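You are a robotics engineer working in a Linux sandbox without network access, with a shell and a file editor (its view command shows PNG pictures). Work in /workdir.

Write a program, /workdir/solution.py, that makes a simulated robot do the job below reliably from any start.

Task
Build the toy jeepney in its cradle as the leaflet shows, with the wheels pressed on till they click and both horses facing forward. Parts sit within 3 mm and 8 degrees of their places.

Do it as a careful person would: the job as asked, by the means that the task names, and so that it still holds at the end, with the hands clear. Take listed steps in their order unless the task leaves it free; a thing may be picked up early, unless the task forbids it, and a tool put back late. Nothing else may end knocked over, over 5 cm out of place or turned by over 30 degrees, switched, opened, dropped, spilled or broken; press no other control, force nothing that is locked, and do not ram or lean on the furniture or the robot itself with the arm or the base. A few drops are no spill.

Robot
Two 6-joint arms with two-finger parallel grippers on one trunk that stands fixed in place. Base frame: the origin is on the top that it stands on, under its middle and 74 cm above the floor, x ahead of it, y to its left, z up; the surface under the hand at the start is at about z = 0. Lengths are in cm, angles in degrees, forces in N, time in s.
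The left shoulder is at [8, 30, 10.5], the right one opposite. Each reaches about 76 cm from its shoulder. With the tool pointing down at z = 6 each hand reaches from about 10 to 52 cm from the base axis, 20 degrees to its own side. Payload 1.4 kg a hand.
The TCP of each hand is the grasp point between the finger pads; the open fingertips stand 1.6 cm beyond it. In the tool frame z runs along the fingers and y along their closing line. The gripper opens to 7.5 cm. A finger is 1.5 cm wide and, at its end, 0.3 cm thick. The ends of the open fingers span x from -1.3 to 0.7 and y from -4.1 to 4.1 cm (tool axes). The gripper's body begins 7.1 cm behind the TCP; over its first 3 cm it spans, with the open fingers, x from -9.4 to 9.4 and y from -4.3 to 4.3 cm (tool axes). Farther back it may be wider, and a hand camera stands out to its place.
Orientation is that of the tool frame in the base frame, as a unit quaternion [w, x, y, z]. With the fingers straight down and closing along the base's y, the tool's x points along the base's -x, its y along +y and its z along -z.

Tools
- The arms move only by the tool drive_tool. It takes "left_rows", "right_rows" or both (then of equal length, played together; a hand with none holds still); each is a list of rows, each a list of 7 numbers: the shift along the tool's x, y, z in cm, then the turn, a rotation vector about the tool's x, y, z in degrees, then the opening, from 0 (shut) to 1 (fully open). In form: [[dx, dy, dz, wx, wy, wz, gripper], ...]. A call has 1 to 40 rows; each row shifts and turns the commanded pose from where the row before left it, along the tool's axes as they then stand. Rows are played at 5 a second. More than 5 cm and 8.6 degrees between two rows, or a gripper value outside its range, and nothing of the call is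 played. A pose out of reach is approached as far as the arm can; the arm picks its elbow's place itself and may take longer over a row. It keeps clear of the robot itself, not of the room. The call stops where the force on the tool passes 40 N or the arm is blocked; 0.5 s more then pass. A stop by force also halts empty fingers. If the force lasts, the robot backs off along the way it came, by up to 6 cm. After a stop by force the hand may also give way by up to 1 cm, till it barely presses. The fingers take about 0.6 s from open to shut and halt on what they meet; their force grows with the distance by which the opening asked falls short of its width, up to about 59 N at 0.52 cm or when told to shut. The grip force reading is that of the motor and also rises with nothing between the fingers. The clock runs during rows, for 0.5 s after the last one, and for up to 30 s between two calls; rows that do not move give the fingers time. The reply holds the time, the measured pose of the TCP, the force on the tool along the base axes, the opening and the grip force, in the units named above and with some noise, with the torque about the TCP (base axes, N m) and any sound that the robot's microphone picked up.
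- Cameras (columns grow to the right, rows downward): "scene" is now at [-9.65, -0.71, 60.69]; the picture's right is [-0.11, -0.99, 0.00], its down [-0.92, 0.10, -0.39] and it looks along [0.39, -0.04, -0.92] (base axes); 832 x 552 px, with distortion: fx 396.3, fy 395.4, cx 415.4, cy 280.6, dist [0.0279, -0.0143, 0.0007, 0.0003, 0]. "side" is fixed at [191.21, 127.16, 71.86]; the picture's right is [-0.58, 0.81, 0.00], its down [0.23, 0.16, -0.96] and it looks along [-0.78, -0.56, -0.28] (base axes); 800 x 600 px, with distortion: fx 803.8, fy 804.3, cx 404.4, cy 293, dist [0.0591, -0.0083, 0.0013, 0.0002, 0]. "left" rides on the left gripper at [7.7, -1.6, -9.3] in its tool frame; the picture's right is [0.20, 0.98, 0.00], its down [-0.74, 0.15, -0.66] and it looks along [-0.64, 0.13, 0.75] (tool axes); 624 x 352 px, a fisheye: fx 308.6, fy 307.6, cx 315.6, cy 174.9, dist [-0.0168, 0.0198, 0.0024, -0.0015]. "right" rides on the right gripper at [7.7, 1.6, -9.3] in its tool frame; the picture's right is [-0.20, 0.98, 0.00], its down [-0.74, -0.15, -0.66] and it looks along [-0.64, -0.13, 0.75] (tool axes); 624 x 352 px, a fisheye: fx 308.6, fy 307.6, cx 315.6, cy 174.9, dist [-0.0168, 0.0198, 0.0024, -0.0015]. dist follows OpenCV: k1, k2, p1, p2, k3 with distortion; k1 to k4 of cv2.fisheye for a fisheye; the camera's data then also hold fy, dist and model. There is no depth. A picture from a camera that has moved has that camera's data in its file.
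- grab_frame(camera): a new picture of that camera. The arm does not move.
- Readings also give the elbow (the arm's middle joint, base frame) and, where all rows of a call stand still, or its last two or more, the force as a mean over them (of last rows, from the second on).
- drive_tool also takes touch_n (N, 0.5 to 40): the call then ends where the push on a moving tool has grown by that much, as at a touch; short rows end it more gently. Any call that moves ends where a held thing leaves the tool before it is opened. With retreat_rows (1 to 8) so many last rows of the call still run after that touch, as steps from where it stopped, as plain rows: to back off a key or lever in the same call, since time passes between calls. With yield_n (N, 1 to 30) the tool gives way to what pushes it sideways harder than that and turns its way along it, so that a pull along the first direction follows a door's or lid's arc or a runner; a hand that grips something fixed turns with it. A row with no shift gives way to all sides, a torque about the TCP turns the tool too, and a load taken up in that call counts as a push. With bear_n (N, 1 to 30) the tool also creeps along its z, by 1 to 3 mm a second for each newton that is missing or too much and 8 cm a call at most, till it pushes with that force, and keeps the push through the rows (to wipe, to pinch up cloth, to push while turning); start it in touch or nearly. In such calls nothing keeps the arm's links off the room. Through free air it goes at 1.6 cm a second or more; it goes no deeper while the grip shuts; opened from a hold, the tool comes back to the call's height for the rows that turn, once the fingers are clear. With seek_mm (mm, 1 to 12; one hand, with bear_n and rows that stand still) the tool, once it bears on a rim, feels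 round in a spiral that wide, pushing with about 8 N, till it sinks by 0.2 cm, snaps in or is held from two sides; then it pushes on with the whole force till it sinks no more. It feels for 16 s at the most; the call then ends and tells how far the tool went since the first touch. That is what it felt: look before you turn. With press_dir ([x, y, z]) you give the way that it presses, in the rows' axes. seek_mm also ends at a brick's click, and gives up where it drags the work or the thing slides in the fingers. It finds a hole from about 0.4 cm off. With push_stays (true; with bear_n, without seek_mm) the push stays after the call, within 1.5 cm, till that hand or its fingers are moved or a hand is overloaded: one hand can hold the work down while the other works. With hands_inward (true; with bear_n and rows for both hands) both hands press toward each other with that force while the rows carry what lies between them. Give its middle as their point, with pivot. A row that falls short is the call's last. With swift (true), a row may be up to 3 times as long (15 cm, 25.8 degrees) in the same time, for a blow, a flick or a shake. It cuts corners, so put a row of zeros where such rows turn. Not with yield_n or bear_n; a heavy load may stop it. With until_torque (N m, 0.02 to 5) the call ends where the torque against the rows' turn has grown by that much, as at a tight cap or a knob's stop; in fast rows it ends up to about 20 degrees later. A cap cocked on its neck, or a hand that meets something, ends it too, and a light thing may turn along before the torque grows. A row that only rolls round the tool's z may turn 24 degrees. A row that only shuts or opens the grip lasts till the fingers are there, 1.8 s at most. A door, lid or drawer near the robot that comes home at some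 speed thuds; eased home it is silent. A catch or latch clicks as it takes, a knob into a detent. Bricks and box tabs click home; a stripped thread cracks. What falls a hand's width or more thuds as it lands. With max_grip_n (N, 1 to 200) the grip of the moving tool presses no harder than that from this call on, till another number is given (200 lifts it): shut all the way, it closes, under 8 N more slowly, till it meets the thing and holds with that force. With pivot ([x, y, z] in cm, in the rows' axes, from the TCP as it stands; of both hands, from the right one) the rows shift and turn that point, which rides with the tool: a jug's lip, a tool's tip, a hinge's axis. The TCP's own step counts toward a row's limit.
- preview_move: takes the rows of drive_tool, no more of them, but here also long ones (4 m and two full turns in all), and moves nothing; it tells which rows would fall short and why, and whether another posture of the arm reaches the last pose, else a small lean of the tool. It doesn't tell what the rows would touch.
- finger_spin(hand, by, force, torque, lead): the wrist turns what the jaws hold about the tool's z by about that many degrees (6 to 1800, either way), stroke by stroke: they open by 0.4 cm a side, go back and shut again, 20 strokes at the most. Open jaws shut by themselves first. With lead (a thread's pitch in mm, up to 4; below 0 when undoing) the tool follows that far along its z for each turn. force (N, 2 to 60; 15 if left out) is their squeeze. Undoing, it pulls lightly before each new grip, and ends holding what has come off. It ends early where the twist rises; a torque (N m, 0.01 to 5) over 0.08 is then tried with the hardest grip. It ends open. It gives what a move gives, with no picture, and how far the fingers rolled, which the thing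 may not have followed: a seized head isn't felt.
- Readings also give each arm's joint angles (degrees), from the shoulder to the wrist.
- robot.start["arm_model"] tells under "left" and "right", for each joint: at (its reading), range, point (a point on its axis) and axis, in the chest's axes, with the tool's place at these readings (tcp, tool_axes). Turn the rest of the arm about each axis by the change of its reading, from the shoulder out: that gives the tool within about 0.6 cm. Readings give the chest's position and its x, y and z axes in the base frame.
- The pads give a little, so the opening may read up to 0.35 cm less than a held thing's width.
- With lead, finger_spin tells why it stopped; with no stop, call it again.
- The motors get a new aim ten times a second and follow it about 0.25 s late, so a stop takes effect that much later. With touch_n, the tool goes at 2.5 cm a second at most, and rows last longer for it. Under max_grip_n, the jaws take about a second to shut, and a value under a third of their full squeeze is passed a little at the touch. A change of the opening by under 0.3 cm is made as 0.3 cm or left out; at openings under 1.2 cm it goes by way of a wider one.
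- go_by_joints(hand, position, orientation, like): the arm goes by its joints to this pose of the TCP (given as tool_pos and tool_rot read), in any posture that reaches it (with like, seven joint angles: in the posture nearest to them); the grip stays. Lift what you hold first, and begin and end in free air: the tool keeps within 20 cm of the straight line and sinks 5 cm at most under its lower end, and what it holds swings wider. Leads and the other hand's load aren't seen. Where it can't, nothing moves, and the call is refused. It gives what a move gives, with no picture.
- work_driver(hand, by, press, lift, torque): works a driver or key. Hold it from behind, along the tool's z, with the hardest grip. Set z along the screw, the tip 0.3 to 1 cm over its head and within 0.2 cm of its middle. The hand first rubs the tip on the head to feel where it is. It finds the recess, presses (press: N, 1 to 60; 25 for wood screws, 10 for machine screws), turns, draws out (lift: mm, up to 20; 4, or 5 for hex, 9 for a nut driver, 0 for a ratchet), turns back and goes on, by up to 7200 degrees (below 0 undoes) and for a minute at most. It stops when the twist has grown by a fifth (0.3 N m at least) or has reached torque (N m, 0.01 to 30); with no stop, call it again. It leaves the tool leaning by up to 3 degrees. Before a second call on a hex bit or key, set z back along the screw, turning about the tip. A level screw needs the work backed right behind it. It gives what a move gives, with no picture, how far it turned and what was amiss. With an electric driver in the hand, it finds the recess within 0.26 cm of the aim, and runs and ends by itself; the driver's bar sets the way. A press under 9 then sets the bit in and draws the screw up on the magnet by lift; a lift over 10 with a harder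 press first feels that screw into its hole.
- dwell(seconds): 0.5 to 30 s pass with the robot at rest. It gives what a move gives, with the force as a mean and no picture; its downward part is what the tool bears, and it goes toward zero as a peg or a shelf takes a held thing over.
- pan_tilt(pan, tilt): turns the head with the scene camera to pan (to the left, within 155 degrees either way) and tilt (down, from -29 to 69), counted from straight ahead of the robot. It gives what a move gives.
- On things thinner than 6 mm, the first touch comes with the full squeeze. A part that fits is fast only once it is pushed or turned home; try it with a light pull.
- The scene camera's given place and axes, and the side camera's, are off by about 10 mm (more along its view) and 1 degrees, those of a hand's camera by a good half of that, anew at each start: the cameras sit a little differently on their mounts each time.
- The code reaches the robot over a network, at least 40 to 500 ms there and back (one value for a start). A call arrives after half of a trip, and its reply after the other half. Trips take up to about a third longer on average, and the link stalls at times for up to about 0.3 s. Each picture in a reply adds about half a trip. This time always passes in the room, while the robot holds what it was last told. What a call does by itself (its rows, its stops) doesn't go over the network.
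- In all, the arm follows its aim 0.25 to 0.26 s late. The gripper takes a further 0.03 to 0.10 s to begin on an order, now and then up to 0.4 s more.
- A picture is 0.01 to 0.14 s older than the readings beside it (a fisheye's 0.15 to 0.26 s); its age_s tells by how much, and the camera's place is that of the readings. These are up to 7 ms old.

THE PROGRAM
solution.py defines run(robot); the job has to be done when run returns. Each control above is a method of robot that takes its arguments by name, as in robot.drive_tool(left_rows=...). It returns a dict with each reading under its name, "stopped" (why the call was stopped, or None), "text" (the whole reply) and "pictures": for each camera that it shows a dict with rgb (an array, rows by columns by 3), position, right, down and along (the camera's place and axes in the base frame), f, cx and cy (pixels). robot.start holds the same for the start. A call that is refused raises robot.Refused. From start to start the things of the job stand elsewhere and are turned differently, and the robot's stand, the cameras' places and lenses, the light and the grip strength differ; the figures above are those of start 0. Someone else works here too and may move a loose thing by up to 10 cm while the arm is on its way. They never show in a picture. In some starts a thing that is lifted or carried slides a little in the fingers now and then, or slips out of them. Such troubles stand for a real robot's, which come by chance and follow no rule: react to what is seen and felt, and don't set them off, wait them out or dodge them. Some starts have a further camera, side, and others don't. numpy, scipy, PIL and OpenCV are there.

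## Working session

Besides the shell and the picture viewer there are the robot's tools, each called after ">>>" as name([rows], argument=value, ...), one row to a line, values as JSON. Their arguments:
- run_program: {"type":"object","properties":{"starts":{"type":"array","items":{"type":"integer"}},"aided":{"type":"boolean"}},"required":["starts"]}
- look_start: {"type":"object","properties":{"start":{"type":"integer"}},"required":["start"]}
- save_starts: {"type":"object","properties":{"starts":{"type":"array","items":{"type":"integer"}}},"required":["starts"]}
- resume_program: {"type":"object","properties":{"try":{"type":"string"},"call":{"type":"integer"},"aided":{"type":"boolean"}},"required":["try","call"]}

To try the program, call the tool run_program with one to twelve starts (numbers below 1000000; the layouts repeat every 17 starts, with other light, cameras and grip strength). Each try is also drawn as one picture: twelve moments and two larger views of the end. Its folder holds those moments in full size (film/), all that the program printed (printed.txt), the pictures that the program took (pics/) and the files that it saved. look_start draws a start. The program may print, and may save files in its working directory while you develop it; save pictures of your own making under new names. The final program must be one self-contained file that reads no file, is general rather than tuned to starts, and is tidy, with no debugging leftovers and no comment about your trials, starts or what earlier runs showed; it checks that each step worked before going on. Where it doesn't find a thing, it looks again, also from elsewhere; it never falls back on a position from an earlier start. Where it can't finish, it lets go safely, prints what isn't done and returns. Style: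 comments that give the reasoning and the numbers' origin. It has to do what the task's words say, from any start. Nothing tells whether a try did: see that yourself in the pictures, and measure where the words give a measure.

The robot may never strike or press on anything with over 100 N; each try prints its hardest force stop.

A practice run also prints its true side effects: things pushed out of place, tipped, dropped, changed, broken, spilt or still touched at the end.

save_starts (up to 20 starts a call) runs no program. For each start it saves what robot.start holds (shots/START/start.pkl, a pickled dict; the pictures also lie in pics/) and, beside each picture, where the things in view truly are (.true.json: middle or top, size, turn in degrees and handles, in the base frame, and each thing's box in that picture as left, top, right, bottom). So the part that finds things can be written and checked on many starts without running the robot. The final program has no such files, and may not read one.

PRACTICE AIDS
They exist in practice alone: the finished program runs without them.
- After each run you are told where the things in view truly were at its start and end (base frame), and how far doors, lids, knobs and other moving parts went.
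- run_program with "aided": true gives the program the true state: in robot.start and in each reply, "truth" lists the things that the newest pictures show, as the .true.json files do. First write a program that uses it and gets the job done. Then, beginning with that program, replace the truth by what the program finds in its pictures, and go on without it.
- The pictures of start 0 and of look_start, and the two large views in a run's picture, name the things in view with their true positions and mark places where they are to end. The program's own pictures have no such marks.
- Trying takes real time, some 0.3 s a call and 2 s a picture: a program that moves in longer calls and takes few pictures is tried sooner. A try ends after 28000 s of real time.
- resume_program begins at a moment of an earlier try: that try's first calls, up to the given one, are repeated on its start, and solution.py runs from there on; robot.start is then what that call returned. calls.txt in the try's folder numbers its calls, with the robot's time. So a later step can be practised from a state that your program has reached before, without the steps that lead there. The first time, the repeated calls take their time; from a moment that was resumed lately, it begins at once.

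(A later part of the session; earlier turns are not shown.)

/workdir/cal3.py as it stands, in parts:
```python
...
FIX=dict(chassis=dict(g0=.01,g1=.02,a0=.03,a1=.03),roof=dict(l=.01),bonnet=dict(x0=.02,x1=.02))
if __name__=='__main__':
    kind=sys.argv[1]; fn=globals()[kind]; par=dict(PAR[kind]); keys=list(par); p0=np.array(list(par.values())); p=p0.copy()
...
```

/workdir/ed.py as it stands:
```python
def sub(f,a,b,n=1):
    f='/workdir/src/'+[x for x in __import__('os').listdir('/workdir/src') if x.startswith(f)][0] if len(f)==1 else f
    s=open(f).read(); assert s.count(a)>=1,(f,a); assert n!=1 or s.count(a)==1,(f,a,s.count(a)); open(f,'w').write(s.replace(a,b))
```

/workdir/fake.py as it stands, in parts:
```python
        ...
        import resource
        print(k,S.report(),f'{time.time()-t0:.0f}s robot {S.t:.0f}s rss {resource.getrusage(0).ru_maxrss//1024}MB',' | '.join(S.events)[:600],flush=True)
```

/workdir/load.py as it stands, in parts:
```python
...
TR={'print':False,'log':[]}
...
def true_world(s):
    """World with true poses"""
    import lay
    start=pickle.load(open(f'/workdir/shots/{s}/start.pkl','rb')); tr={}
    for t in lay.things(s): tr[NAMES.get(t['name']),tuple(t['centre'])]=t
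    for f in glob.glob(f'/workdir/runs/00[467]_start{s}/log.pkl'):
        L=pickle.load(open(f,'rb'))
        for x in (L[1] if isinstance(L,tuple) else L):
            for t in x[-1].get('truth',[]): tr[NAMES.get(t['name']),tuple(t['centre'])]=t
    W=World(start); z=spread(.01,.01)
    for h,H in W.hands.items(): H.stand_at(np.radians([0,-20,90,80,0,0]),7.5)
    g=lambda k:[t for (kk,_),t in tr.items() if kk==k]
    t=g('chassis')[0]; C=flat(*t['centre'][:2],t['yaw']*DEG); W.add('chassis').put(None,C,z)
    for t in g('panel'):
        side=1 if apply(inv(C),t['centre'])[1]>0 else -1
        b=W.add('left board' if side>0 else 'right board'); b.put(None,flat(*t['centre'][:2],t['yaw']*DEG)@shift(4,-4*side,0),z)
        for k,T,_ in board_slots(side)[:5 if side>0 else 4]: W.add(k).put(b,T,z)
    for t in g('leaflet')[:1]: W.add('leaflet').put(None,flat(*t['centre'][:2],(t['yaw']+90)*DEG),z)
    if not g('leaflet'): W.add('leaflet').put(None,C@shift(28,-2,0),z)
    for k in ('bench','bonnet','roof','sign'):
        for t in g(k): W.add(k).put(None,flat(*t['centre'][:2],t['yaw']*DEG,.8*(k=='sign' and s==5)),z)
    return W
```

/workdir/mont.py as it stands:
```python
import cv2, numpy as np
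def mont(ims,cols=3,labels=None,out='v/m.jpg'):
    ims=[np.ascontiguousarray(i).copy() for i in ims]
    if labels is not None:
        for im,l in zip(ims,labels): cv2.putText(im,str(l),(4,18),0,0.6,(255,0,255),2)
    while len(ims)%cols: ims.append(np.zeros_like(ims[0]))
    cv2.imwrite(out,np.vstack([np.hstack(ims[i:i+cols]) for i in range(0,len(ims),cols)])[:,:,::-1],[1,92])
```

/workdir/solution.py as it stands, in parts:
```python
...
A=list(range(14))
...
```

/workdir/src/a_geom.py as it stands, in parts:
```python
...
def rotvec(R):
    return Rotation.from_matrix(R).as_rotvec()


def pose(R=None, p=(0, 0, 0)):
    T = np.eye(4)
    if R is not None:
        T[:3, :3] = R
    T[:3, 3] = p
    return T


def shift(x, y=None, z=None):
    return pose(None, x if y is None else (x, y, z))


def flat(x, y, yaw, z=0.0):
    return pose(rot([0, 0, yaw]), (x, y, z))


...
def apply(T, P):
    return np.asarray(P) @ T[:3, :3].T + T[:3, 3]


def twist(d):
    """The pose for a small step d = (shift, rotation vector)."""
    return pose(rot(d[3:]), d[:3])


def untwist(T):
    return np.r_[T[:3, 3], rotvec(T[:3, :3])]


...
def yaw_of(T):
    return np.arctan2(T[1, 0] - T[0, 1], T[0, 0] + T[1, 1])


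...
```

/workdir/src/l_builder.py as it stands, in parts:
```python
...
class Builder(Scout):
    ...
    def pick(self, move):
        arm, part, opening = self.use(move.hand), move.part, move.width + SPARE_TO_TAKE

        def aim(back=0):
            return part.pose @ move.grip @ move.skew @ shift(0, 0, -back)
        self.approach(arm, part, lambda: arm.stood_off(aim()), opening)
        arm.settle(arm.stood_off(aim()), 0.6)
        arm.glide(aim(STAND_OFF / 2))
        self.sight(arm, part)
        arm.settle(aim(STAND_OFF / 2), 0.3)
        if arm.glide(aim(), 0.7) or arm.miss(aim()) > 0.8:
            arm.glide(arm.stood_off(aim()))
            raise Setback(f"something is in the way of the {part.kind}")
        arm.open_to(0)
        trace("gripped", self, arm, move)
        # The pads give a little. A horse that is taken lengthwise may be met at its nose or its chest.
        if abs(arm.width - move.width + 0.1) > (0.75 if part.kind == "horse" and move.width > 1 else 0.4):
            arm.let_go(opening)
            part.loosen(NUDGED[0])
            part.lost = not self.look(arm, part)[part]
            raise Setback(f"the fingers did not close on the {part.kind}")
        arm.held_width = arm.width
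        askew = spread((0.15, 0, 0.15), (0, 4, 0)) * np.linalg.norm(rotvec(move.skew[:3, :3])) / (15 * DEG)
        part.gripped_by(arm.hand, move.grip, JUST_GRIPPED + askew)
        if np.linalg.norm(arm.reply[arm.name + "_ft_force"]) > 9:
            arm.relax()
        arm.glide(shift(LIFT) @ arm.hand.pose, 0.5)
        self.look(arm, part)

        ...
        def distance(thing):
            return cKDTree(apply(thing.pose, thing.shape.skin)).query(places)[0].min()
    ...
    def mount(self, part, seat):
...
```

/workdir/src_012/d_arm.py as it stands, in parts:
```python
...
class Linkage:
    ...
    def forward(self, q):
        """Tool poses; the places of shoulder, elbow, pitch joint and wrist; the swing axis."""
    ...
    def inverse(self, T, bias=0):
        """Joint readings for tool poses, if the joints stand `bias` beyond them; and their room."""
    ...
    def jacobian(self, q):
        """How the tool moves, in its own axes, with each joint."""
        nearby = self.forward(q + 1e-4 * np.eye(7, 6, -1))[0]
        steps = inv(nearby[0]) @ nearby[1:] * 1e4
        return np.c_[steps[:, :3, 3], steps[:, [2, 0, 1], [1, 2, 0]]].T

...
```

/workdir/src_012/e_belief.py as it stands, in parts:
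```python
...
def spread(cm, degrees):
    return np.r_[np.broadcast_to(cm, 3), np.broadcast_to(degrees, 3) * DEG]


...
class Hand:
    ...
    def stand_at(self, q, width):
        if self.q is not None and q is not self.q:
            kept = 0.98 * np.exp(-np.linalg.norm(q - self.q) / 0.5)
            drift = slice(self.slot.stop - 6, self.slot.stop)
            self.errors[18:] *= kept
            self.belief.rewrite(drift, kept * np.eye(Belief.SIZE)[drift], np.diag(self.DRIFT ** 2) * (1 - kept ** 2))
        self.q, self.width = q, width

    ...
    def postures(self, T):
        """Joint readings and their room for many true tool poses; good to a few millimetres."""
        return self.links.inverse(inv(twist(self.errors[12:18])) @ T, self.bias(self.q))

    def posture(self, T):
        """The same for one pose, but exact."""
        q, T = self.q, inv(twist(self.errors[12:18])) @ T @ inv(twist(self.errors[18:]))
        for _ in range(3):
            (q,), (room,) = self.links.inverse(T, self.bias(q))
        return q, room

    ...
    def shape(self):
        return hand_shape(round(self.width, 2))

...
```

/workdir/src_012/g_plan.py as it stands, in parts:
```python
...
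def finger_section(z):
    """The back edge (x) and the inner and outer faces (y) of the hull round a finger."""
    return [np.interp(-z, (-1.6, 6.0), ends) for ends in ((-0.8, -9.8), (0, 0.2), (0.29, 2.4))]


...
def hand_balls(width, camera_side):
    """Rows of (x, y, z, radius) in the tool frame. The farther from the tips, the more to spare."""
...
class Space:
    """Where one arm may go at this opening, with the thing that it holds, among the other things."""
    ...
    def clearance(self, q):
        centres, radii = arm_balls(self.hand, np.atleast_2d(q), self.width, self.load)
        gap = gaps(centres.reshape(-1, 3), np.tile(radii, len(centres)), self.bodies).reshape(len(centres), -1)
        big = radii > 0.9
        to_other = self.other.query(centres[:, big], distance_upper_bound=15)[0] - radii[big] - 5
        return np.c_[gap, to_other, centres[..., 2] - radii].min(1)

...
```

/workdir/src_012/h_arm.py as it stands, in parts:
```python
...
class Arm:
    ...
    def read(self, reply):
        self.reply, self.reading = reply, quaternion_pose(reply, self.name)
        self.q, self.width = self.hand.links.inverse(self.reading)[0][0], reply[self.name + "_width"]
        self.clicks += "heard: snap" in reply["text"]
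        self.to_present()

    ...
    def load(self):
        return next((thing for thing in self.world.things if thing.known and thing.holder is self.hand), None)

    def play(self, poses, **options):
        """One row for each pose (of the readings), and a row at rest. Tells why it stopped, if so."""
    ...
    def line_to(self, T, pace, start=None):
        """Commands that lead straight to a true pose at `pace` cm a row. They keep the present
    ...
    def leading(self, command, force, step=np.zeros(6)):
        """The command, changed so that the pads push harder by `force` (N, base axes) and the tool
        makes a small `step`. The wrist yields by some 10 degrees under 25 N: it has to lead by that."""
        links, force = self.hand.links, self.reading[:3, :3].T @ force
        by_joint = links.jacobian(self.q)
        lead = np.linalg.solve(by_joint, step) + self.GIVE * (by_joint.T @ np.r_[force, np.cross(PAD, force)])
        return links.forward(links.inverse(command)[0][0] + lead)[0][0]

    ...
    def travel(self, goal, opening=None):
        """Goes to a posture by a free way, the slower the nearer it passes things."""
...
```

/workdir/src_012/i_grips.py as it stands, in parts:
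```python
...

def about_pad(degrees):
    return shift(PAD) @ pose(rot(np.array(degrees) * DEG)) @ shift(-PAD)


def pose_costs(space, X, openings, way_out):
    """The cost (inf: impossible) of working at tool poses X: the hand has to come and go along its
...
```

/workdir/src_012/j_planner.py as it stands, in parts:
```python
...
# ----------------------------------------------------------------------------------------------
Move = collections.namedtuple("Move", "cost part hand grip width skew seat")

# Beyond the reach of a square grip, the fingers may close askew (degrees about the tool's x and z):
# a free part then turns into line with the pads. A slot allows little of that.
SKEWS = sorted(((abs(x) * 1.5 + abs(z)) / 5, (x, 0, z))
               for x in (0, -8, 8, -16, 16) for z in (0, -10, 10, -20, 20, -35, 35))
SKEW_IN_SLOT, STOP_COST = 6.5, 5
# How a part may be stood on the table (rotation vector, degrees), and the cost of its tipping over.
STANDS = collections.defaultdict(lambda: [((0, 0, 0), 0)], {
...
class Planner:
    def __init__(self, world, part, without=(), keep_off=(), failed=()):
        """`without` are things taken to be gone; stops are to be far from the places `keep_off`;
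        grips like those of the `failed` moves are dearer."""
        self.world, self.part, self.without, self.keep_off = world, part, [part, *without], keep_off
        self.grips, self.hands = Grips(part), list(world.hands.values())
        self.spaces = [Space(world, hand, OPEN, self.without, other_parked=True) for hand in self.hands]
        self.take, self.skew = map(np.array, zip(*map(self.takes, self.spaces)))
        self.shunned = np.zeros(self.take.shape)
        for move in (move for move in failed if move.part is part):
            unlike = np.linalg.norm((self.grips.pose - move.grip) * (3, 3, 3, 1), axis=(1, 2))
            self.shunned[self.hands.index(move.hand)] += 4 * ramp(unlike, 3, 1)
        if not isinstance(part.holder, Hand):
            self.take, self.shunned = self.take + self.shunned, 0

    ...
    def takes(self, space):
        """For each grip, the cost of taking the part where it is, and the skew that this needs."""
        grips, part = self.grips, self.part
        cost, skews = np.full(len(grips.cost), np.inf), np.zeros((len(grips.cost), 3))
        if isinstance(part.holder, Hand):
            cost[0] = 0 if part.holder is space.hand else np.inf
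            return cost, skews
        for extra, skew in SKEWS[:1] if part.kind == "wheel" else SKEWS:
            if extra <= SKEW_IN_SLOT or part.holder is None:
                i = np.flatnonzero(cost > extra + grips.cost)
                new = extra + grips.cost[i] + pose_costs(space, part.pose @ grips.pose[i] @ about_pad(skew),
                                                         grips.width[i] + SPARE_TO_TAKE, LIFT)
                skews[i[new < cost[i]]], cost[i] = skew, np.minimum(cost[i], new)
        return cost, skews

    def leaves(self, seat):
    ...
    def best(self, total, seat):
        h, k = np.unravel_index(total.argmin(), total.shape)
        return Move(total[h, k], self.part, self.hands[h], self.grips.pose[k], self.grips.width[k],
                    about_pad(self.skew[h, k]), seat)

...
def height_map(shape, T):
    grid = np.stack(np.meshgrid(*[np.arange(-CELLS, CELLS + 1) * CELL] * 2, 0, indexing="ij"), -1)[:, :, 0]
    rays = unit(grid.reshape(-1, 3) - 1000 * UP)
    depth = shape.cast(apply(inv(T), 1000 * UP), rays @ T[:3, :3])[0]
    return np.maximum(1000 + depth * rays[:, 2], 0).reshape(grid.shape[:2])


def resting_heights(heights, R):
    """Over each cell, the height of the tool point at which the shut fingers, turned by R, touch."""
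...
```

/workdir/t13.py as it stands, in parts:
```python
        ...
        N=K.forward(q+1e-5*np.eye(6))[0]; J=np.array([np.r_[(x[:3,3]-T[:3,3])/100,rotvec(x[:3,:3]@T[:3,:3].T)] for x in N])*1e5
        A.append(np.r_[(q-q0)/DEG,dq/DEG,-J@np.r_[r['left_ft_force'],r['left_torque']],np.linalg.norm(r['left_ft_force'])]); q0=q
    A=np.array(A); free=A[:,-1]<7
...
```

```bash
cd /workdir; export OMP_NUM_THREADS=1 OPENBLAS_NUM_THREADS=1
cat > mj.py <<'E'
"""Own physics test bed: one compliant arm, my measured shapes, truth + noise in place of vision."""
from load import *
import mujoco,copy
def mesh(name,V): return f'<mesh name="{name}" vertex="{" ".join(f"{x/100:.5f}" for x in np.ravel(V))}"/>'
def v3(p,k=100): return ' '.join(f'{x/k:.6f}' for x in p)
def quat(T): return v3(np.roll(Rotation.from_matrix(T[:3,:3]).as_quat(),1),1)
class Sim:
    Refused=RuntimeError
    def __init__(s,start,links,bodies,q0,mu=.6,mu_f=1.):
        s.start,s.links=start,links; T0,J,sw=links.forward(np.zeros(6)); T0,J=T0[0],J[0]; A=[]; x=''
        js=[(links.foot,(0,0,1)),(J[0],(0,1,0)),(J[1],(0,1,0)),(J[2],(0,1,0)),(J[3],sw[0]),(J[3],T0[:3,2])]
        s.kp=[286,286,286,19,19,19]
        for k,(p,a) in enumerate(js):
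            x+=f'<body gravcomp="1"><inertial pos="{v3(p)}" mass="{.6}" diaginertia=".002 .002 .002"/><joint name="j{k}" pos="{v3(p)}" axis="{v3(a,1)}" frictionloss="{1.3 if k<3 else .1}" solreffriction="0.004 1" solimpfriction=".99 .999 .001" armature="{.1 if k<3 else .01}" damping="{15 if k<3 else 1}"/>'
        x+=f'<body name="tool" gravcomp="1" pos="{v3(T0[:3,3])}" quat="{quat(T0)}"><inertial pos="0 0 -.08" mass=".1" diaginertia=".0002 .0002 .0002"/>'
        for sd in SIDES:
            V=[(xx,sd*y,z) for z in(1.6,-6) for b,i,o in[finger_section(z)] for xx in(b,.54) for y in(i*.3,o)]; A.append(mesh(f'f{sd}',V))
            x+=f'<body gravcomp="1"><inertial pos="0 0 0" mass=".05" diaginertia=".00002 .00002 .00002"/><joint name="f{sd}" type="slide" axis="0 {sd} 0" range="0 .0375" armature=".5" damping="150"/><geom type="mesh" mesh="f{sd}" friction="{mu_f} .005 .0001" condim="4" contype="2" conaffinity="1"/></body>'
        x+='</body>'*7
        for n,(sh,T,free) in enumerate(bodies):
            x+=f'<body name="b{n}" pos="{v3(T[:3,3])}" quat="{quat(T)}">'+'<freejoint/>'*free
            for k,so in enumerate(sh.solids):
                A.append(mesh(f'm{n}_{k}',np.vstack(so[:2]))); x+=f'<geom type="mesh" mesh="m{n}_{k}" density="600" friction="{mu} .005 .0001"/>'
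            x+='</body>'
        act=''.join(f'<position joint="j{k}" kp="{s.kp[k]}"/>' for k in range(6))+'<position joint="f1" kp="45000" forcerange="-118 118"/>'
        s.m=mujoco.MjModel.from_xml_string(f'<mujoco><compiler angle="radian"/><option timestep=".002" integrator="implicitfast" cone="elliptic" impratio="5"/><default><geom solref=".004 1" solimp=".95 .99 .001"/></default><asset>{"".join(A)}</asset><worldbody><geom type="plane" size="2 2 .1" friction="{mu} .005 .0001"/>{x}</worldbody><equality><joint joint1="f-1" joint2="f1" solref=".004 1"/></equality><actuator>{act}</actuator></mujoco>')
        s.d=mujoco.MjData(s.m); s.d.qpos[:6]=s.d.ctrl[:6]=q0; s.d.qpos[6:8]=s.d.ctrl[6]=.0375; s.cmd=links.forward(q0)[0][0]; mujoco.mj_step(s.m,s.d,50); s.peak=0
    def body(s,n): b=s.d.body(f'b{n}'); return pose(b.xmat.reshape(3,3),b.xpos*100)
    def reply(s):
        q=s.d.qpos[:6].copy(); T=s.links.forward(q)[0][0]; J=s.links.jacobian(q); tau=s.d.actuator_force[:6]*100
        F=-T[:3,:3]@np.linalg.lstsq(J.T,tau,rcond=None)[0][:3]; s.peak=max(s.peak,np.linalg.norm(F))
        return {'left_tool_pos':T[:3,3],'left_tool_rot':np.roll(Rotation.from_matrix(T[:3,:3]).as_quat(),1),'left_width':200*s.d.qpos[7],'left_ft_force':F,'text':'','stopped':None,'clock':s.d.time}
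    def drive_tool(s,left_rows,**o):
        for r in list(left_rows)+[[0]*6+[left_rows[-1][6]]]*3:
            s.cmd=s.cmd@twist(np.r_[r[:3],np.array(r[3:6])*DEG]); q1=s.links.inverse(s.cmd)[0][0]; q0=s.d.ctrl[:6].copy()
            for k in range(10):
                s.d.ctrl[:6]=q0+(q1-q0)*(k+1)/10; w=r[6]*.0375-.0026*(r[6]==0); s.d.ctrl[6]+=np.clip(w-s.d.ctrl[6],-.00125,.00125); mujoco.mj_step(s.m,s.d,10)
            r_=s.reply()
            if np.linalg.norm(r_['left_ft_force'])>40: s.d.ctrl[:6]=s.d.qpos[:6]; s.cmd=s.links.forward(s.d.qpos[:6])[0][0]; return dict(r_,stopped='force')
        return s.reply()
class Done(BaseException): pass
class Blind(Builder):
    """truth + noise in place of pictures"""
    def __init__(B,W,start,part,rng,mu,mu_f,near=22):
        B.world,B.rng,B.failed,B.missing,B.dragged=W,rng,[],set(),[]
        for H in W.hands.values(): H.parking=np.r_[(-1 if H.name=='right' else 1)*1.8,FOLDED,0]
        L,R=W.hands.values(); R.stand_at(R.parking,7.5); q0=np.r_[np.arctan2(*(part.pose[:3,3]-L.links.foot)[1::-1]),FOLDED,0]
        B.simmed=[t for t in W.things if t.kind!='leaflet' and np.linalg.norm(t.pose[:3,3]-part.pose[:3,3])<near and (t.holder is None or t is part)]
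        B.sim=Sim(start,L.links,[(t.shape,t.pose,t.kind!='chassis') for t in B.simmed],q0,mu,mu_f); B.sim.start=dict(start,**B.sim.reply())
        B.arms={L:Arm(B.sim,W,L)}; B.left=B.arms[L]; g=lambda k:[t for t in W.things if t.kind==k]
        B.chassis=g('chassis')[0]; B.boards={1:g('left board')[0],-1:g('right board')[0]}; B.bias=rng.normal(0,.1,3); B.before=[t.pose for t in B.simmed]
    def truth(B,t): return B.sim.body(B.simmed.index(t))
    def refresh(B):
        for t in B.simmed:
            if t.kind=='chassis': continue
            T=B.truth(t) if isinstance(t.holder,Hand) else shift(B.bias+B.rng.normal(0,.04,3))@B.truth(t)
            t.put(t.holder,T if t.holder is None else inv(t.holder.pose)@T,spread(.05,.3))
    def look(B,arm,*things): B.refresh(); return collections.defaultdict(lambda:True)
    def search(B,thing,shots=()):
        if thing.placed: B.left.travel(np.r_[B.left.q[0],FOLDED,0],OPEN)
        B.refresh()
    def place(B,arm,seat): raise Done
    def turned_to_suit(B,arm,seat): return seat
def trial(layout,kind,r=None,rel=None,seed=0,verbose=False,only=None):
    rng=np.random.default_rng(seed); W=copy.deepcopy(WORLD(layout)); start=START(layout); L=W.hands['left']; foot=L.links.foot
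    part=sorted((t for t in W.things if t.kind==kind),key=lambda t:-np.linalg.norm(t.pose[:3,3]-foot))[only or 0]
    if r:
        a=np.arctan2(*(part.pose[:3,3]-foot)[1::-1]); part.local=flat(foot[0]+r*np.cos(a),foot[1]+r*np.sin(a),a+rel*DEG)
        W.things=[t for t in W.things if t is part or t.holder is not None or t.kind not in FACES or np.linalg.norm(t.pose[:3,3]-part.pose[:3,3])>14]
    if kind=='horse': W.things=[t for t in W.things if t is part or t.kind not in FACES]
    B=Blind(W,start,part,rng,rng.uniform(.4,.9),rng.uniform(.6,1.2)); ev=[]
    def where():
        T=B.truth(part); d=T[:3,3]-foot; return f'[r{np.hypot(*d[:2]):.1f} {((yaw_of(T)-np.arctan2(d[1],d[0]))/DEG+180)%360-180:.0f}'+(' TIPPED' if T[2,2]<.9 else '')+']'
    def hook(what,*a):
        if what=='drag': ev.append(where()+' drag'+(f' tip {apply(twist(a[2]),(0,0,1.6))} pull {(a[1]@part.pose[:3,:3])[:2]} z {twist(a[2])[:3,2]}' if verbose else ''))
        if what=='move': ev.append(where()+f' take c{a[1].cost:.0f} skew{np.round(rotvec(a[1].skew[:3,:3])/DEG).astype(int)}'+('' if a[1].seat.holder is B.chassis else ' stop'))
        if what=='SETBACK': ev.append('!'+a[0][:22])
    TR['hook']=hook; seat=Seat(B.chassis,{'bench':shift(5.7,1.95,DECK),'bonnet':shift(-8.76,0,DECK),'horse':shift(-10.5,1.6,8.1)}[kind],LIFT); ok=False
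    try: B.mount(part,seat)
    except Done: ok=True
    except Setback: pass
    side=[f'{t.kind} {np.linalg.norm((B.truth(t)-T)[:2,3]):.1f}cm {yaw_of(inv(T)@B.truth(t))/DEG:.0f}deg' for t,T in zip(B.simmed,B.before) if t is not part and np.abs(B.truth(t)-T).max()>.4]
    return ok,sum('drag' in e for e in ev),' '.join(ev)+f' peak {B.sim.peak:.0f} '+' '.join(side)
WORLD=functools.lru_cache(None)(true_world)
START=functools.lru_cache(None)(lambda s:pickle.load(open(f'/workdir/shots/{s}/start.pkl','rb')))
CASES=[(2,'bench',0),(2,'bonnet',0),(3,'bench',0),(3,'bench',1),(5,'bonnet',0),(9,'bonnet',0),(13,'bench',0),(14,'bench',0),(16,'bench',0),(16,'bonnet',0),(8,'bench',0),(11,'bench',0),(3,'horse',0),(8,'horse',0)]
if __name__=='__main__':
    for k in map(int,sys.argv[2:]):
        s,kind,o=CASES[k]; t0=time.time(); print(s,kind,*trial(s,kind,seed=int(sys.argv[1]),only=o,verbose='V' in os.environ),f'{time.time()-t0:.0f}s',flush=True)
E
(timeout 560 python mj.py 0 0 1 2 3 12 > /tmp/a.txt 2>&1 &); timeout 560 python mj.py 0 4 5 6 8 2>&1 | cut -c1-500; cut -c1-500 /tmp/a.txt
```

```text
5 bonnet False 10 [r75.6 123] drag !the arm was stopped [r75.6 123] drag !the arm was stopped [r75.6 123] drag !the arm was stopped [r75.6 123] drag !the arm was stopped [r75.6 123] drag !the arm was stopped [r75.6 123] drag !the arm was stopped [r75.6 123] drag !the arm was stopped [r75.6 123] drag !the arm was stopped [r75.6 123] drag !the arm was stopped [r75.6 123] drag !the arm was stopped peak 93  51s
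9 bonnet False 0 [r71.0 20] take c9 skew[0 0 0] stop !the arm was stopped [r71.0 20] take c13 skew[0 0 0] stop !the arm was stopped [r71.0 20] take c17 skew[  0   0 -10] stop !the arm was stopped [r71.0 20] take c17 skew[0 0 0] stop !the arm was stopped [r71.0 20] take c21 skew[  0   0 -10] stop !the arm was stopped [r71.0 20] take c21 skew[0 0 0] stop !the arm was stopped [r71.0 20] take c24 skew[16  0  0] stop !the arm was stopped [r71.0 20] take c25 skew[  0   0 -10] stop !the arm was stopped
13 bench False 10 [r71.3 -66] drag !the arm was stopped [r71.3 -66] drag !the arm was stopped [r71.3 -66] drag !the arm was stopped [r71.3 -66] drag !the arm was stopped [r71.3 -66] drag !the arm was stopped [r71.3 -66] drag !the arm was stopped [r71.3 -66] drag !the arm was stopped [r71.3 -66] drag !the arm was stopped [r71.3 -66] drag !the arm was stopped [r71.3 -66] drag !the arm was stopped peak 101  82s
16 bench False 10 [r74.7 2] drag !the arm was stopped [r74.7 2] drag !the arm was stopped [r74.7 2] drag !the arm was stopped [r74.7 2] drag !the arm was stopped [r74.7 2] drag !the arm was stopped [r74.7 2] drag !the arm was stopped [r74.7 2] drag !the arm was stopped [r74.7 2] drag !the arm was stopped [r74.7 2] drag !the arm was stopped [r74.7 2] drag !the arm was stopped peak 111  56s
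2 bench False 10 [r71.1 -117] drag !the arm was stopped [r71.1 -117] drag !the arm was stopped [r71.1 -117] drag !the arm was stopped [r71.1 -117] drag !the arm was stopped [r71.1 -117] drag !the arm was stopped [r71.1 -117] drag !the arm was stopped [r71.1 -117] drag !the arm was stopped [r71.1 -117] drag !the arm was stopped [r71.1 -117] drag !the arm was stopped [r71.1 -117] drag !the arm was stopped peak 146  96s
2 bonnet False 0 [r69.2 130] take c18 skew[-16   0  10] stop !the arm was stopped [r69.2 130] take c22 skew[-16   0  10] stop !the arm was stopped [r69.2 130] take c26 skew[-16   0  10] stop !the arm was stopped [r69.2 130] take c30 skew[-16   0  10] stop !the arm was stopped [r69.2 130] take c34 skew[-16   0  10] stop !the arm was stopped [r69.2 130] take c38 skew[-16   0  10] stop !the arm was stopped [r69.2 130] take c42 skew[-16   0  10] stop !the arm was stopped [r69.2 130] take c46 skew[-1
3 bench False 10 [r75.3 151] drag !the arm was stopped [r75.3 151] drag !the arm was stopped [r75.3 151] drag !the arm was stopped [r75.3 151] drag !the arm was stopped [r75.3 151] drag !the arm was stopped [r75.3 151] drag !the arm was stopped [r75.3 151] drag !the arm was stopped [r75.3 151] drag !the arm was stopped [r75.3 151] drag !the arm was stopped [r75.3 151] drag !the arm was stopped peak 87  34s
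3 bench False 10 [r73.4 -63] drag !the arm was stopped [r73.4 -63] drag !the arm was stopped [r73.4 -63] drag !the arm was stopped [r73.4 -63] drag !the arm was stopped [r73.4 -63] drag !the arm was stopped [r73.4 -63] drag !the arm was stopped [r73.4 -63] drag !the arm was stopped [r73.4 -63] drag !the arm was stopped [r73.4 -63] drag !the arm was stopped [r73.4 -63] drag !the arm was stopped peak 128  61s
```

```bash
cd /workdir; export OMP_NUM_THREADS=1 OPENBLAS_NUM_THREADS=1; python - <<'E'
from ed import sub
s=open('mj.py').read()
s=s.replace("tau=s.d.actuator_force[:6]*100","tau=-s.d.qfrc_constraint[:6]*100")
open('mj.py','w').write(s)
sub('j','''Move = collections.namedtuple("Move", "cost part hand grip width skew seat")

# Beyond the reach of a square grip, the fingers may close askew (degrees about the tool's x and z):
# a free part then turns into line with the pads. A slot allows little of that.
SKEWS = sorted(((abs(x) * 1.5 + abs(z)) / 5, (x, 0, z))
               for x in (0, -8, 8, -16, 16) for z in (0, -10, 10, -20, 20, -35, 35))
SKEW_IN_SLOT, STOP_COST = 6.5, 5
''','''Move = collections.namedtuple("Move", "cost part hand grip width skew opening seat")

# Beyond the reach of a square grip, the fingers may close askew: the part then leans over and turns
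# on the spot (degrees) into line with the pads. A slot lets it lean, but its board would turn too.
SKEWS = sorted((abs(lean) / 4 + abs(turn) / 8, lean, turn)
               for lean in (0, -8, 8, -16, 16) for turn in (0, -5, 5, -10, 10, -20, 20, -30, 30, -45, 45))
TURN_IN_SLOT, STOP_COST = 10, 5
''')
sub('j','self.take, self.skew = map(np.array','self.take, self.skew, self.opening = map(np.array')
sub('j','''        """For each grip, the cost of taking the part where it is, and the skew that this needs."""
        grips, part = self.grips, self.part
        cost, skews = np.full(len(grips.cost), np.inf), np.zeros((len(grips.cost), 3))
        if isinstance(part.holder, Hand):
            cost[0] = 0 if part.holder is space.hand else np.inf
            return cost, skews
        for extra, skew in SKEWS[:1] if part.kind == "wheel" else SKEWS:
            if extra <= SKEW_IN_SLOT or part.holder is None:
                i = np.flatnonzero(cost > extra + grips.cost)
                new = extra + grips.cost[i] + pose_costs(space, part.pose @ grips.pose[i] @ about_pad(skew),
                                                         grips.width[i] + SPARE_TO_TAKE, LIFT)
                skews[i[new < cost[i]]], cost[i] = skew, np.minimum(cost[i], new)
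        return cost, skews
''','''        """For each grip, the cost of taking the part where it is, and the skew and opening for that."""
        grips, part = self.grips, self.part
        cost, skews, openings = np.full(len(grips.cost), np.inf), grips.pose.copy(), grips.width.copy()
        if isinstance(part.holder, Hand):
            cost[0] = 0 if part.holder is space.hand else np.inf
            return cost, skews, openings
        X = part.pose @ grips.pose
        for extra, lean, turn in SKEWS[:1] if part.kind == "wheel" else SKEWS:
            if part.holder is not None:
                extra += abs(turn) / 3 if abs(turn) <= TURN_IN_SLOT else np.inf
            i = np.flatnonzero((cost > extra + grips.cost) & (X[:, 2, 2] < -0.3))
            if len(i):
                skew = skewed(X[i], lean, turn)
                opening = np.minimum(grips.width[i] + SPARE_TO_TAKE + np.hypot(lean, turn) / 14, OPEN)
                new = extra + grips.cost[i] + pose_costs(space, X[i] @ skew, opening, LIFT)
                for k in np.flatnonzero(new < cost[i]):
                    if not extra or straddles(part.shape, grips.pose[i[k]] @ skew[k], opening[k]):
                        cost[i[k]], skews[i[k]], openings[i[k]] = new[k], skew[k], opening[k]
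        return cost, skews, openings
''')
sub('j','about_pad(self.skew[h, k]), seat)','self.skew[h, k], self.opening[h, k], seat)')
sub('i','''def about_pad(degrees):
    return shift(PAD) @ pose(rot(np.array(degrees) * DEG)) @ shift(-PAD)
''','''def skewed(X, lean, turn):
    """For tool poses X, the step about the pads that leans the closing line and turns it about the upright."""
    up, steps = X[:, 2, :3], np.tile(np.eye(4), (len(X), 1, 1))
    leaned = Rotation.from_rotvec(lean * DEG * np.cross(up, (0, 1, 0)))
    steps[:, :3, :3] = (Rotation.from_rotvec(turn * DEG * up) * leaned).as_matrix()
    return shift(PAD) @ steps @ shift(-PAD)


def straddles(shape, T, opening):
    """Whether the open fingers can come to the pose T, in a part's frame, without touching it."""
    balls = hand_balls(round(opening, 1), 0)
    balls = np.vstack([balls[balls[:, 2] > -5] - (0, 0, back, 0) for back in (0, 1.5)])
    return (shape.distance(apply(T, balls[:, :3])) - balls[:, 3]).min() > 0.2
''')
sub('l','move.part, move.width + SPARE_TO_TAKE','move.part, move.opening')
E
(timeout 560 python mj.py 0 0 1 2 3 12 13 10 > /tmp/a.txt 2>&1 &); timeout 560 python mj.py 0 4 5 6 7 8 9 11 2>&1 | cut -c1-500; cut -c1-500 /tmp/a.txt
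```

```text
5 bonnet True 6 [r75.6 123] drag !the arm was stopped [r75.6 123] drag !the arm was stopped [r75.6 123] drag [r73.9 127] drag [r72.6 94] drag [r68.9 64] drag [r67.0 33] take c5 skew[4 0 3] peak 47  25s
9 bonnet False 1 [r71.0 20] drag [r68.4 19] take c6 skew[-4  0 -3] !something is in the wa [r68.4 19] take c10 skew[-4  0 -3] !something is in the wa [r68.4 19] take c14 skew[-4  0 -3] !something is in the wa [r68.4 19] take c18 skew[-4  0 -3] !something is in the wa [r68.4 19] take c21 skew[-4  0 -3] !something is in the wa [r68.4 19] take c26 skew[-4  0 -3] !something is in the wa [r68.4 19] take c30 skew[-4  0 -3] !something is in the wa [r68.4 19] take c34 skew[-4  0 -3] !something is in the
13 bench False 10 [r71.3 -66] drag !the arm was stopped [r71.3 -66] drag !the arm was stopped [r71.3 -66] drag !the arm was stopped [r71.3 -66] drag !the arm was stopped [r71.3 -66] drag !the arm was stopped [r71.3 -66] drag !the arm was stopped [r71.3 -66] drag !the arm was stopped [r71.3 -66] drag !the arm was stopped [r71.3 -66] drag !the arm was stopped [r71.3 -66] drag !the arm was stopped peak 48  92s
14 bench True 0 [r69.8 56] take c14 skew[25  3  1] peak 39  20s
16 bench False 10 [r74.7 2] drag !the arm was stopped [r74.7 2] drag !the arm was stopped [r74.7 2] drag !the arm was stopped [r74.7 2] drag !the arm was stopped [r74.7 2] drag !the arm was stopped [r74.7 2] drag !the arm was stopped [r74.7 2] drag !the arm was stopped [r74.7 2] drag !the arm was stopped [r74.7 2] drag !the arm was stopped [r74.7 2] drag !the arm was stopped peak 50  58s
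16 bonnet True 0 [r66.3 18] take c3 skew[0 0 0] peak 31  2s
11 bench True 0 [r67.3 44] take c8 skew[8 0 6] peak 43  19s
2 bench False 10 [r71.1 -117] drag !the arm was stopped [r71.1 -117] drag !the arm was stopped [r71.1 -117] drag !the arm was stopped [r71.1 -117] drag !the arm was stopped [r71.1 -117] drag !the arm was stopped [r71.1 -117] drag !the arm was stopped [r71.1 -117] drag !the arm was stopped [r71.1 -117] drag !the arm was stopped [r71.1 -117] drag !the arm was stopped [r71.1 -117] drag !the arm was stopped peak 210  85s
2 bonnet False 2 [r69.2 130] drag [r64.7 91] drag [r59.3 39] take c10 skew[0 0 0] stop !the fingers did not cl [r59.3 39] take c6 skew[10  0 17] !the fingers did not cl [r59.5 27] take c8 skew[0 0 0] !the arm was stopped [r59.5 27] take c12 skew[0 0 0] !the arm was stopped [r59.5 27] take c16 skew[0 0 0] !the arm was stopped [r59.5 27] take c20 skew[0 0 0] !the arm was stopped [r59.5 27] take c24 skew[0 0 0] !the arm was stopped [r59.5 27] take c28 skew[0 0 0] !the arm was stopped peak 65  54s
```

```bash
cd /workdir; export OMP_NUM_THREADS=1 OPENBLAS_NUM_THREADS=1; python - <<'E'
s=open('mj.py').read()
s=s.replace("F=-T[:3,:3]@np.linalg.lstsq(J.T,tau,rcond=None)[0][:3];","mujoco.mj_rnePostConstraint(s.m,s.d); F=s.d.cfrc_ext[8:10,3:].sum(0);")
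s=s.replace("        if what=='SETBACK'","        if what=='play' and verbose>1: print(len(a[1]),'lag',untwist(inv(a[0].reading)@a[0].command)/spread(1,1),'F',a[0].reply['left_ft_force'],'tcp',a[0].reading[:3,3],round(a[0].width,2),where(),B.truth(part)[2,3].round(2),'elbow',(a[0].q[2]/DEG).round())\n        if what=='SETBACK'")
s=s.replace("verbose='V' in os.environ","verbose=int(os.environ.get('V',0))")
open('mj.py','w').write(s)
E
V=2 timeout 100 python mj.py 0 5 2>&1 | cut -c1-200 | head -24; awk '$1>=163 && $1<=172' runs/012_start19/log.txt | cut -c1-200
```

```text
13 lag [-0.36 -0.3  -0.1   0.54 -0.21 -0.3 ] F [0. 0. 0.] tcp [77.22 44.16 10.45] 4.0 [r71.0 20] -0.0 elbow 39.0
3 lag [ 0.04  0.25  0.05 -0.02  0.14 -0.35] F [0. 0. 0.] tcp [77.34 44.2   6.06] -0.24 [r71.0 20] -0.0 elbow 46.0
4 lag [-0.11  0.19  0.01 -0.08  0.16 -0.36] F [0. 0. 0.] tcp [78.16 45.42  3.99] -0.24 [r71.0 20] -0.0 elbow 38.0
2 lag [-0.08  0.28  0.02 -0.19  0.21 -0.31] F [0. 0. 0.] tcp [78.22 45.59  4.  ] -0.24 [r71.0 20] -0.0 elbow 36.0
23 lag [ 0.19 -0.44 -0.09  0.36  0.39 -0.19] F [0. 0. 0.] tcp [73.32 39.71  5.82] -0.24 [r68.4 19] -0.0 elbow 74.0
14 lag [ 0.06  0.11  0.05 -0.29  0.01  0.3 ] F [0. 0. 0.] tcp [28.37 34.65 27.56] 7.5 [r68.4 19] -0.0 elbow 88.0
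12 lag [-0.23 -0.19 -0.11  0.03 -0.54 -0.38] F [0. 0. 0.] tcp [68.54 33.32 10.38] 7.02 [r68.4 19] -0.0 elbow 36.0
4 lag [-0.19  0.16 -0.01  0.11 -0.16  0.01] F [0. 0. 0.] tcp [68.69 33.05  5.5 ] 7.02 [r68.4 19] -0.0 elbow 50.0
4 lag [0.08 0.18 0.14 0.03 0.31 0.24] F [0. 0. 0.] tcp [70.31 34.14  4.45] 7.02 [r68.4 19] -0.0 elbow 43.0
5 lag [0.1  0.21 0.15 0.02 0.32 0.23] F [0. 0. 0.] tcp [71.75 34.89  2.82] 7.02 [r68.4 19] -0.0 elbow 30.0
2 lag [ 0.1   0.29  0.17 -0.33  0.22  0.09] F [ 0.16 -0.37 -0.26] tcp [71.77 34.82  2.84] 5.37 [r68.4 24] 0.01 elbow 30.0
4 lag [-0.19  0.19  0.09 -0.14 -0.28 -0.12] F [-0.    0.   -0.81] tcp [71.61 34.84  4.06] 5.37 [r68.2 24] 1.2 elbow 22.0
9 bonnet True 1 [r71.0 20] drag tip [5.4  2.46 2.85] pull [-7.26 -3.37] z [ 0.88 -0.32 -0.34] [r68.4 19] take c6 skew[-4  0 -3] peak 4  8s
 163  345.9  28.1m   look hand 0.79/1.5/867, chassis 0.54/0.4/324, left board 0.80/0.2/153, sign 0.75/0.6/63 
 163  345.9  28.1m   fit bench 73 12 56 0.84/12.3
 163  345.9  28.2m MOVE bonnet left cost 17.8 grip 2.75 0.00 2.80 | 163.1 0.0 -76.1 skew -16 0 10 to table
 164  357.1  28.6m l rows 21  lag -0.02 -0.07 -0.07 | 0.0 -0.5 0.1 F -11 -3 -2 w 6.71  
 165  357.1  28.7m   look hand 0.86/1.3/795, bonnet 0.64/2.5/375, left board 0.82/0.2/237 || true 5.4 39.3 2.0 yaw 181 err 0.21 0.02 0.00
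 166  359.2  28.8m l rows 3  lag -0.11 0.07 -0.09 | -0.5 -0.7 0.2 F 10 2 0 w 6.71  
 167  359.2  28.8m   look hand 0.86/1.3/793, bonnet 0.63/2.7/441, left board 0.67/1.3/446 || true 5.4 39.3 2.0 yaw 181 err 0.21 0.02 0.00
 168  361.4  28.9m l rows 4  lag -0.07 -0.08 0.10 | -0.3 -0.2 -0.2 F -8 -1 -0 w 6.71  
 169  361.4  29.0m   look hand 0.86/1.3/788, bonnet 0.64/2.1/464, left board 0.50/0.9/332 || true 5.4 39.3 2.0 yaw 181 err 0.19 -0.16 -0.12
 170  363.9  29.0m l rows 2  lag 0.09 -0.19 0.01 | -0.1 0.1 -0.5 F 3 2 1 w 6.71  
 171  365.6  29.1m l rows 5  lag 0.96 -0.63 0.10 | 0.8 1.8 -0.9 F -10 -1 3 w 6.71  
 172  367.6  29.2m l rows 6  lag -0.27 -0.02 -0.31 | -0.3 -0.4 0.2 F 3 0 -1 w 6.71  
 172  367.6  29.2m    SETBACK something is in the way of the bonnet
 172  367.6  29.2m MOVE bonnet left cost 22.0 grip 2.75 0.00 2.80 | 163.1 0.0 -76.1 skew -16 0 10 to table
```

```bash
cd /workdir; export OMP_NUM_THREADS=1 OPENBLAS_NUM_THREADS=1; python - <<'E'
from ed import sub
sub('j','''            i = np.flatnonzero((cost > extra + grips.cost) & (X[:, 2, 2] < -0.3))''','''            # What costs much more than the best take can't win, not even if it spares a stop.
            i = np.flatnonzero((np.minimum(cost, cost.min() + STOP_COST + 3) > extra + grips.cost) & (X[:, 2, 2] < -0.3))''')
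E
cat > t33.py <<'E'
# random drags in the test bed -> features and gain
from mj import *
from scipy.ndimage import map_coordinates
rng=np.random.default_rng(int(sys.argv[1])); W=true_world(3); start=START(3); hand=W.hands['left']; foot=hand.links.foot; out=[]; t0=time.time()
W.things=[]; W.hands['right'].parking=np.r_[-1.8,FOLDED,0]
def finger_points(R):
    ring = np.concatenate([np.linspace(a, b, 25) for a, b in itertools.pairwise([(0, -1), (0, 1), (1, 1), (1, -1), (0, -1)])])
    return np.vstack([np.c_[0.54 + (back - 0.54) * ring[:, 0], outer * ring[:, 1], np.full(len(ring), z)] @ R.T for z in np.arange(1.6, -3, -0.08) for back, _, outer in [finger_section(z)]])
class A(Arm):
    load=None
while time.time()-t0<float(sys.argv[2]):
    kind=rng.choice(['bench','bench','bonnet']); r=rng.uniform(68,76.5); rel=rng.uniform(-180,180); sh=SHAPES[kind]
    frame=flat(foot[0]+r,foot[1],0); T=frame@flat(0,0,rel*DEG); heights=height_map(sh,inv(frame)@T); space=Space(W,hand,0,other_parked=True)
    mu,muf=rng.uniform(.4,.9),rng.uniform(.5,1.); sim=Sim(start,hand.links,[(sh,T,True)],np.r_[0,FOLDED,0],mu,muf); q00=sim.d.qpos.copy(); n=0
    for _ in range(40):
        tilt,roll,turn=rng.choice(range(40,76,5)),rng.choice(range(-105,106,15)),rng.choice(range(-60,61,15))
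        R=hand.links.forward([0,0,np.pi/2,(90-tilt)*DEG,0,roll*DEG])[0][0,:3,:3]; ra=resting_heights(heights,R)
        slope=np.stack(np.gradient(cv2.blur(ra,(3,3)),CELL),-1); way=-np.array([np.cos(turn*DEG),np.sin(turn*DEG),0]); rise=slope@way[:2]; al=rise/(np.linalg.norm(slope,axis=2)+1e-6)
        hold=minimum_filter(np.where(al>.4,np.minimum(rise,.6),0),3); i,j=np.nonzero(hold>.08)
        if not len(i): continue
        X=np.tile(pose(R),(len(i),1,1)); X[:,:3,3]=np.c_[(i-CELLS)*CELL,(j-CELLS)*CELL,ra[i,j]]; X=frame@X
        ok=np.flatnonzero(hand.postures(shift(1.5*UP)@X)[1]>2*DEG)
        for k in rng.permutation(ok)[:2]:
            q,room=hand.postures(np.array([X[k],shift(7*way)@X[k]]))
            if room.min()<DEG or space.clearance(q).min()<.45: continue
            P=finger_points(R)+X[k,:3,3]-frame[:3,3]; c=np.rint(P[:,:2]/CELL).astype(int).clip(-CELLS,CELLS)+CELLS; g=P[:,2]-heights[c[:,0],c[:,1]]; con=P[g<g.min()+.02].mean(0)
            Xk=shift(rng.normal(0,(.15,.15,.1)))@X[k]; q0=hand.posture(shift(.7*UP)@Xk)[0]
            mujoco.mj_resetData(sim.m,sim.d); sim.d.qpos[:]=q00; sim.d.qpos[:6]=sim.d.ctrl[:6]=q0; sim.d.qpos[6:8]=sim.d.ctrl[6]=0; sim.cmd=hand.links.forward(q0)[0][0]; mujoco.mj_step(sim.m,sim.d,20)
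            sim.start=dict(start,**sim.reply()); arm=A(sim,W,hand); arm.opening=0; sim.peak=0
            try:
                down=arm.line_to(Xk,.4); along=arm.line_to(shift(7*way)@Xk,.6,down[-1]); up=arm.line_to(shift(7*way+3*UP)@Xk,1.,along[-1]); N=rng.choice([2,4,7])
                arm.play(down+[arm.leading(Y,-N*UP) for Y in down[-1:]*3+along]+up)
            except Setback: continue
            E=sim.body(0); a,b=i[k],j[k]; side=np.array([-way[1],way[0]])
            patch=lambda M:map_coordinates(M,(np.array([a,b])+(np.arange(-8,9)[:,None,None]*way[:2]+np.arange(-8,9)[None,:,None]*side)).transpose(2,0,1),order=1,mode='nearest').astype(np.float16)
            out.append(dict(kind=kind,r=r,rel=rel,tilt=tilt,roll=roll,turn=turn,N=N,mu=mu,muf=muf,ra=patch(ra-ra[a,b]),rise=patch(rise),al=patch(al),ahead=con[:2]@way[:2],lever=con[:2]@side,cz=con[2],
                gain=r-np.linalg.norm((E[:3,3]-foot)[:2]),tipped=E[2,2]<.9,yaw=yaw_of(inv(T)@E)/DEG,peak=sim.peak,across=abs(way@T[:3,1])))
pickle.dump(out,open(f'/tmp/drag{sys.argv[1]}.pkl','wb')); print(len(out))
E
(python t33.py 1 500 > /tmp/a.txt 2>&1 &); python t33.py 2 500; sleep 8; cat /tmp/a.txt; python -c "import sklearn"
```

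```text
1600
1640
3 bench False 10 [r73.4 -63] drag !the arm was stopped [r73.4 -63] drag !the arm was stopped [r73.4 -63] drag !the arm was stopped [r73.4 -63] drag !the arm was stopped [r73.4 -63] drag !the arm was stopped [r73.4 -63] drag !the arm was stopped [r73.4 -63] drag !the arm was stopped [r73.4 -63] drag !the arm was stopped [r73.4 -63] drag !the arm was stopped [r73.4 -63] drag !the arm was stopped peak 69  52s
3 horse False 0 [r61.1 42] take c6 skew[14  0 -8] !the arm was stopped [r61.1 42] take c10 skew[14  0 -8] !the arm was stopped [r61.1 42] take c14 skew[14  0 -8] !the arm was stopped [r61.1 42] take c16 skew[-6  0  5] stop !the arm was stopped [r61.1 42] take c18 skew[14  0 -8] !the arm was stopped [r61.1 42] take c20 skew[-6  0  5] stop !the arm was stopped [r61.1 42] take c21 skew[ 2  1 13] stop !the arm was stopped [r61.1 42] take c22 skew[14  0 -8] !the arm was stopped [r61.1 42] take c24 skew[-6  0  5] stop !the arm was stopped [r61.1 42] take c25 skew[ 2  1 13] stop !the arm was stopped peak 149  100s
8 horse False 0 [r63.1 55] take c7 skew[ 12   0 -10] !something is in the wa [r63.1 55] take c11 skew[ 12   0 -10] !something is in the wa [r63.1 55] take c14 skew[ 4  0 -7] !the fingers did not cl !there is no way to bri !there is no way to bri !there is no way to bri !there is no way to bri !there is no way to bri !there is no way to bri !there is no way to bri peak 43  39s
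8 bench True 0 [r66.4 -14] take c5 skew[0 0 0] peak 28  3sTraceback (most recent call last):
  File "<string>", line 1, in <module>
    import sklearn
ModuleNotFoundError: No module named 'sklearn'
```

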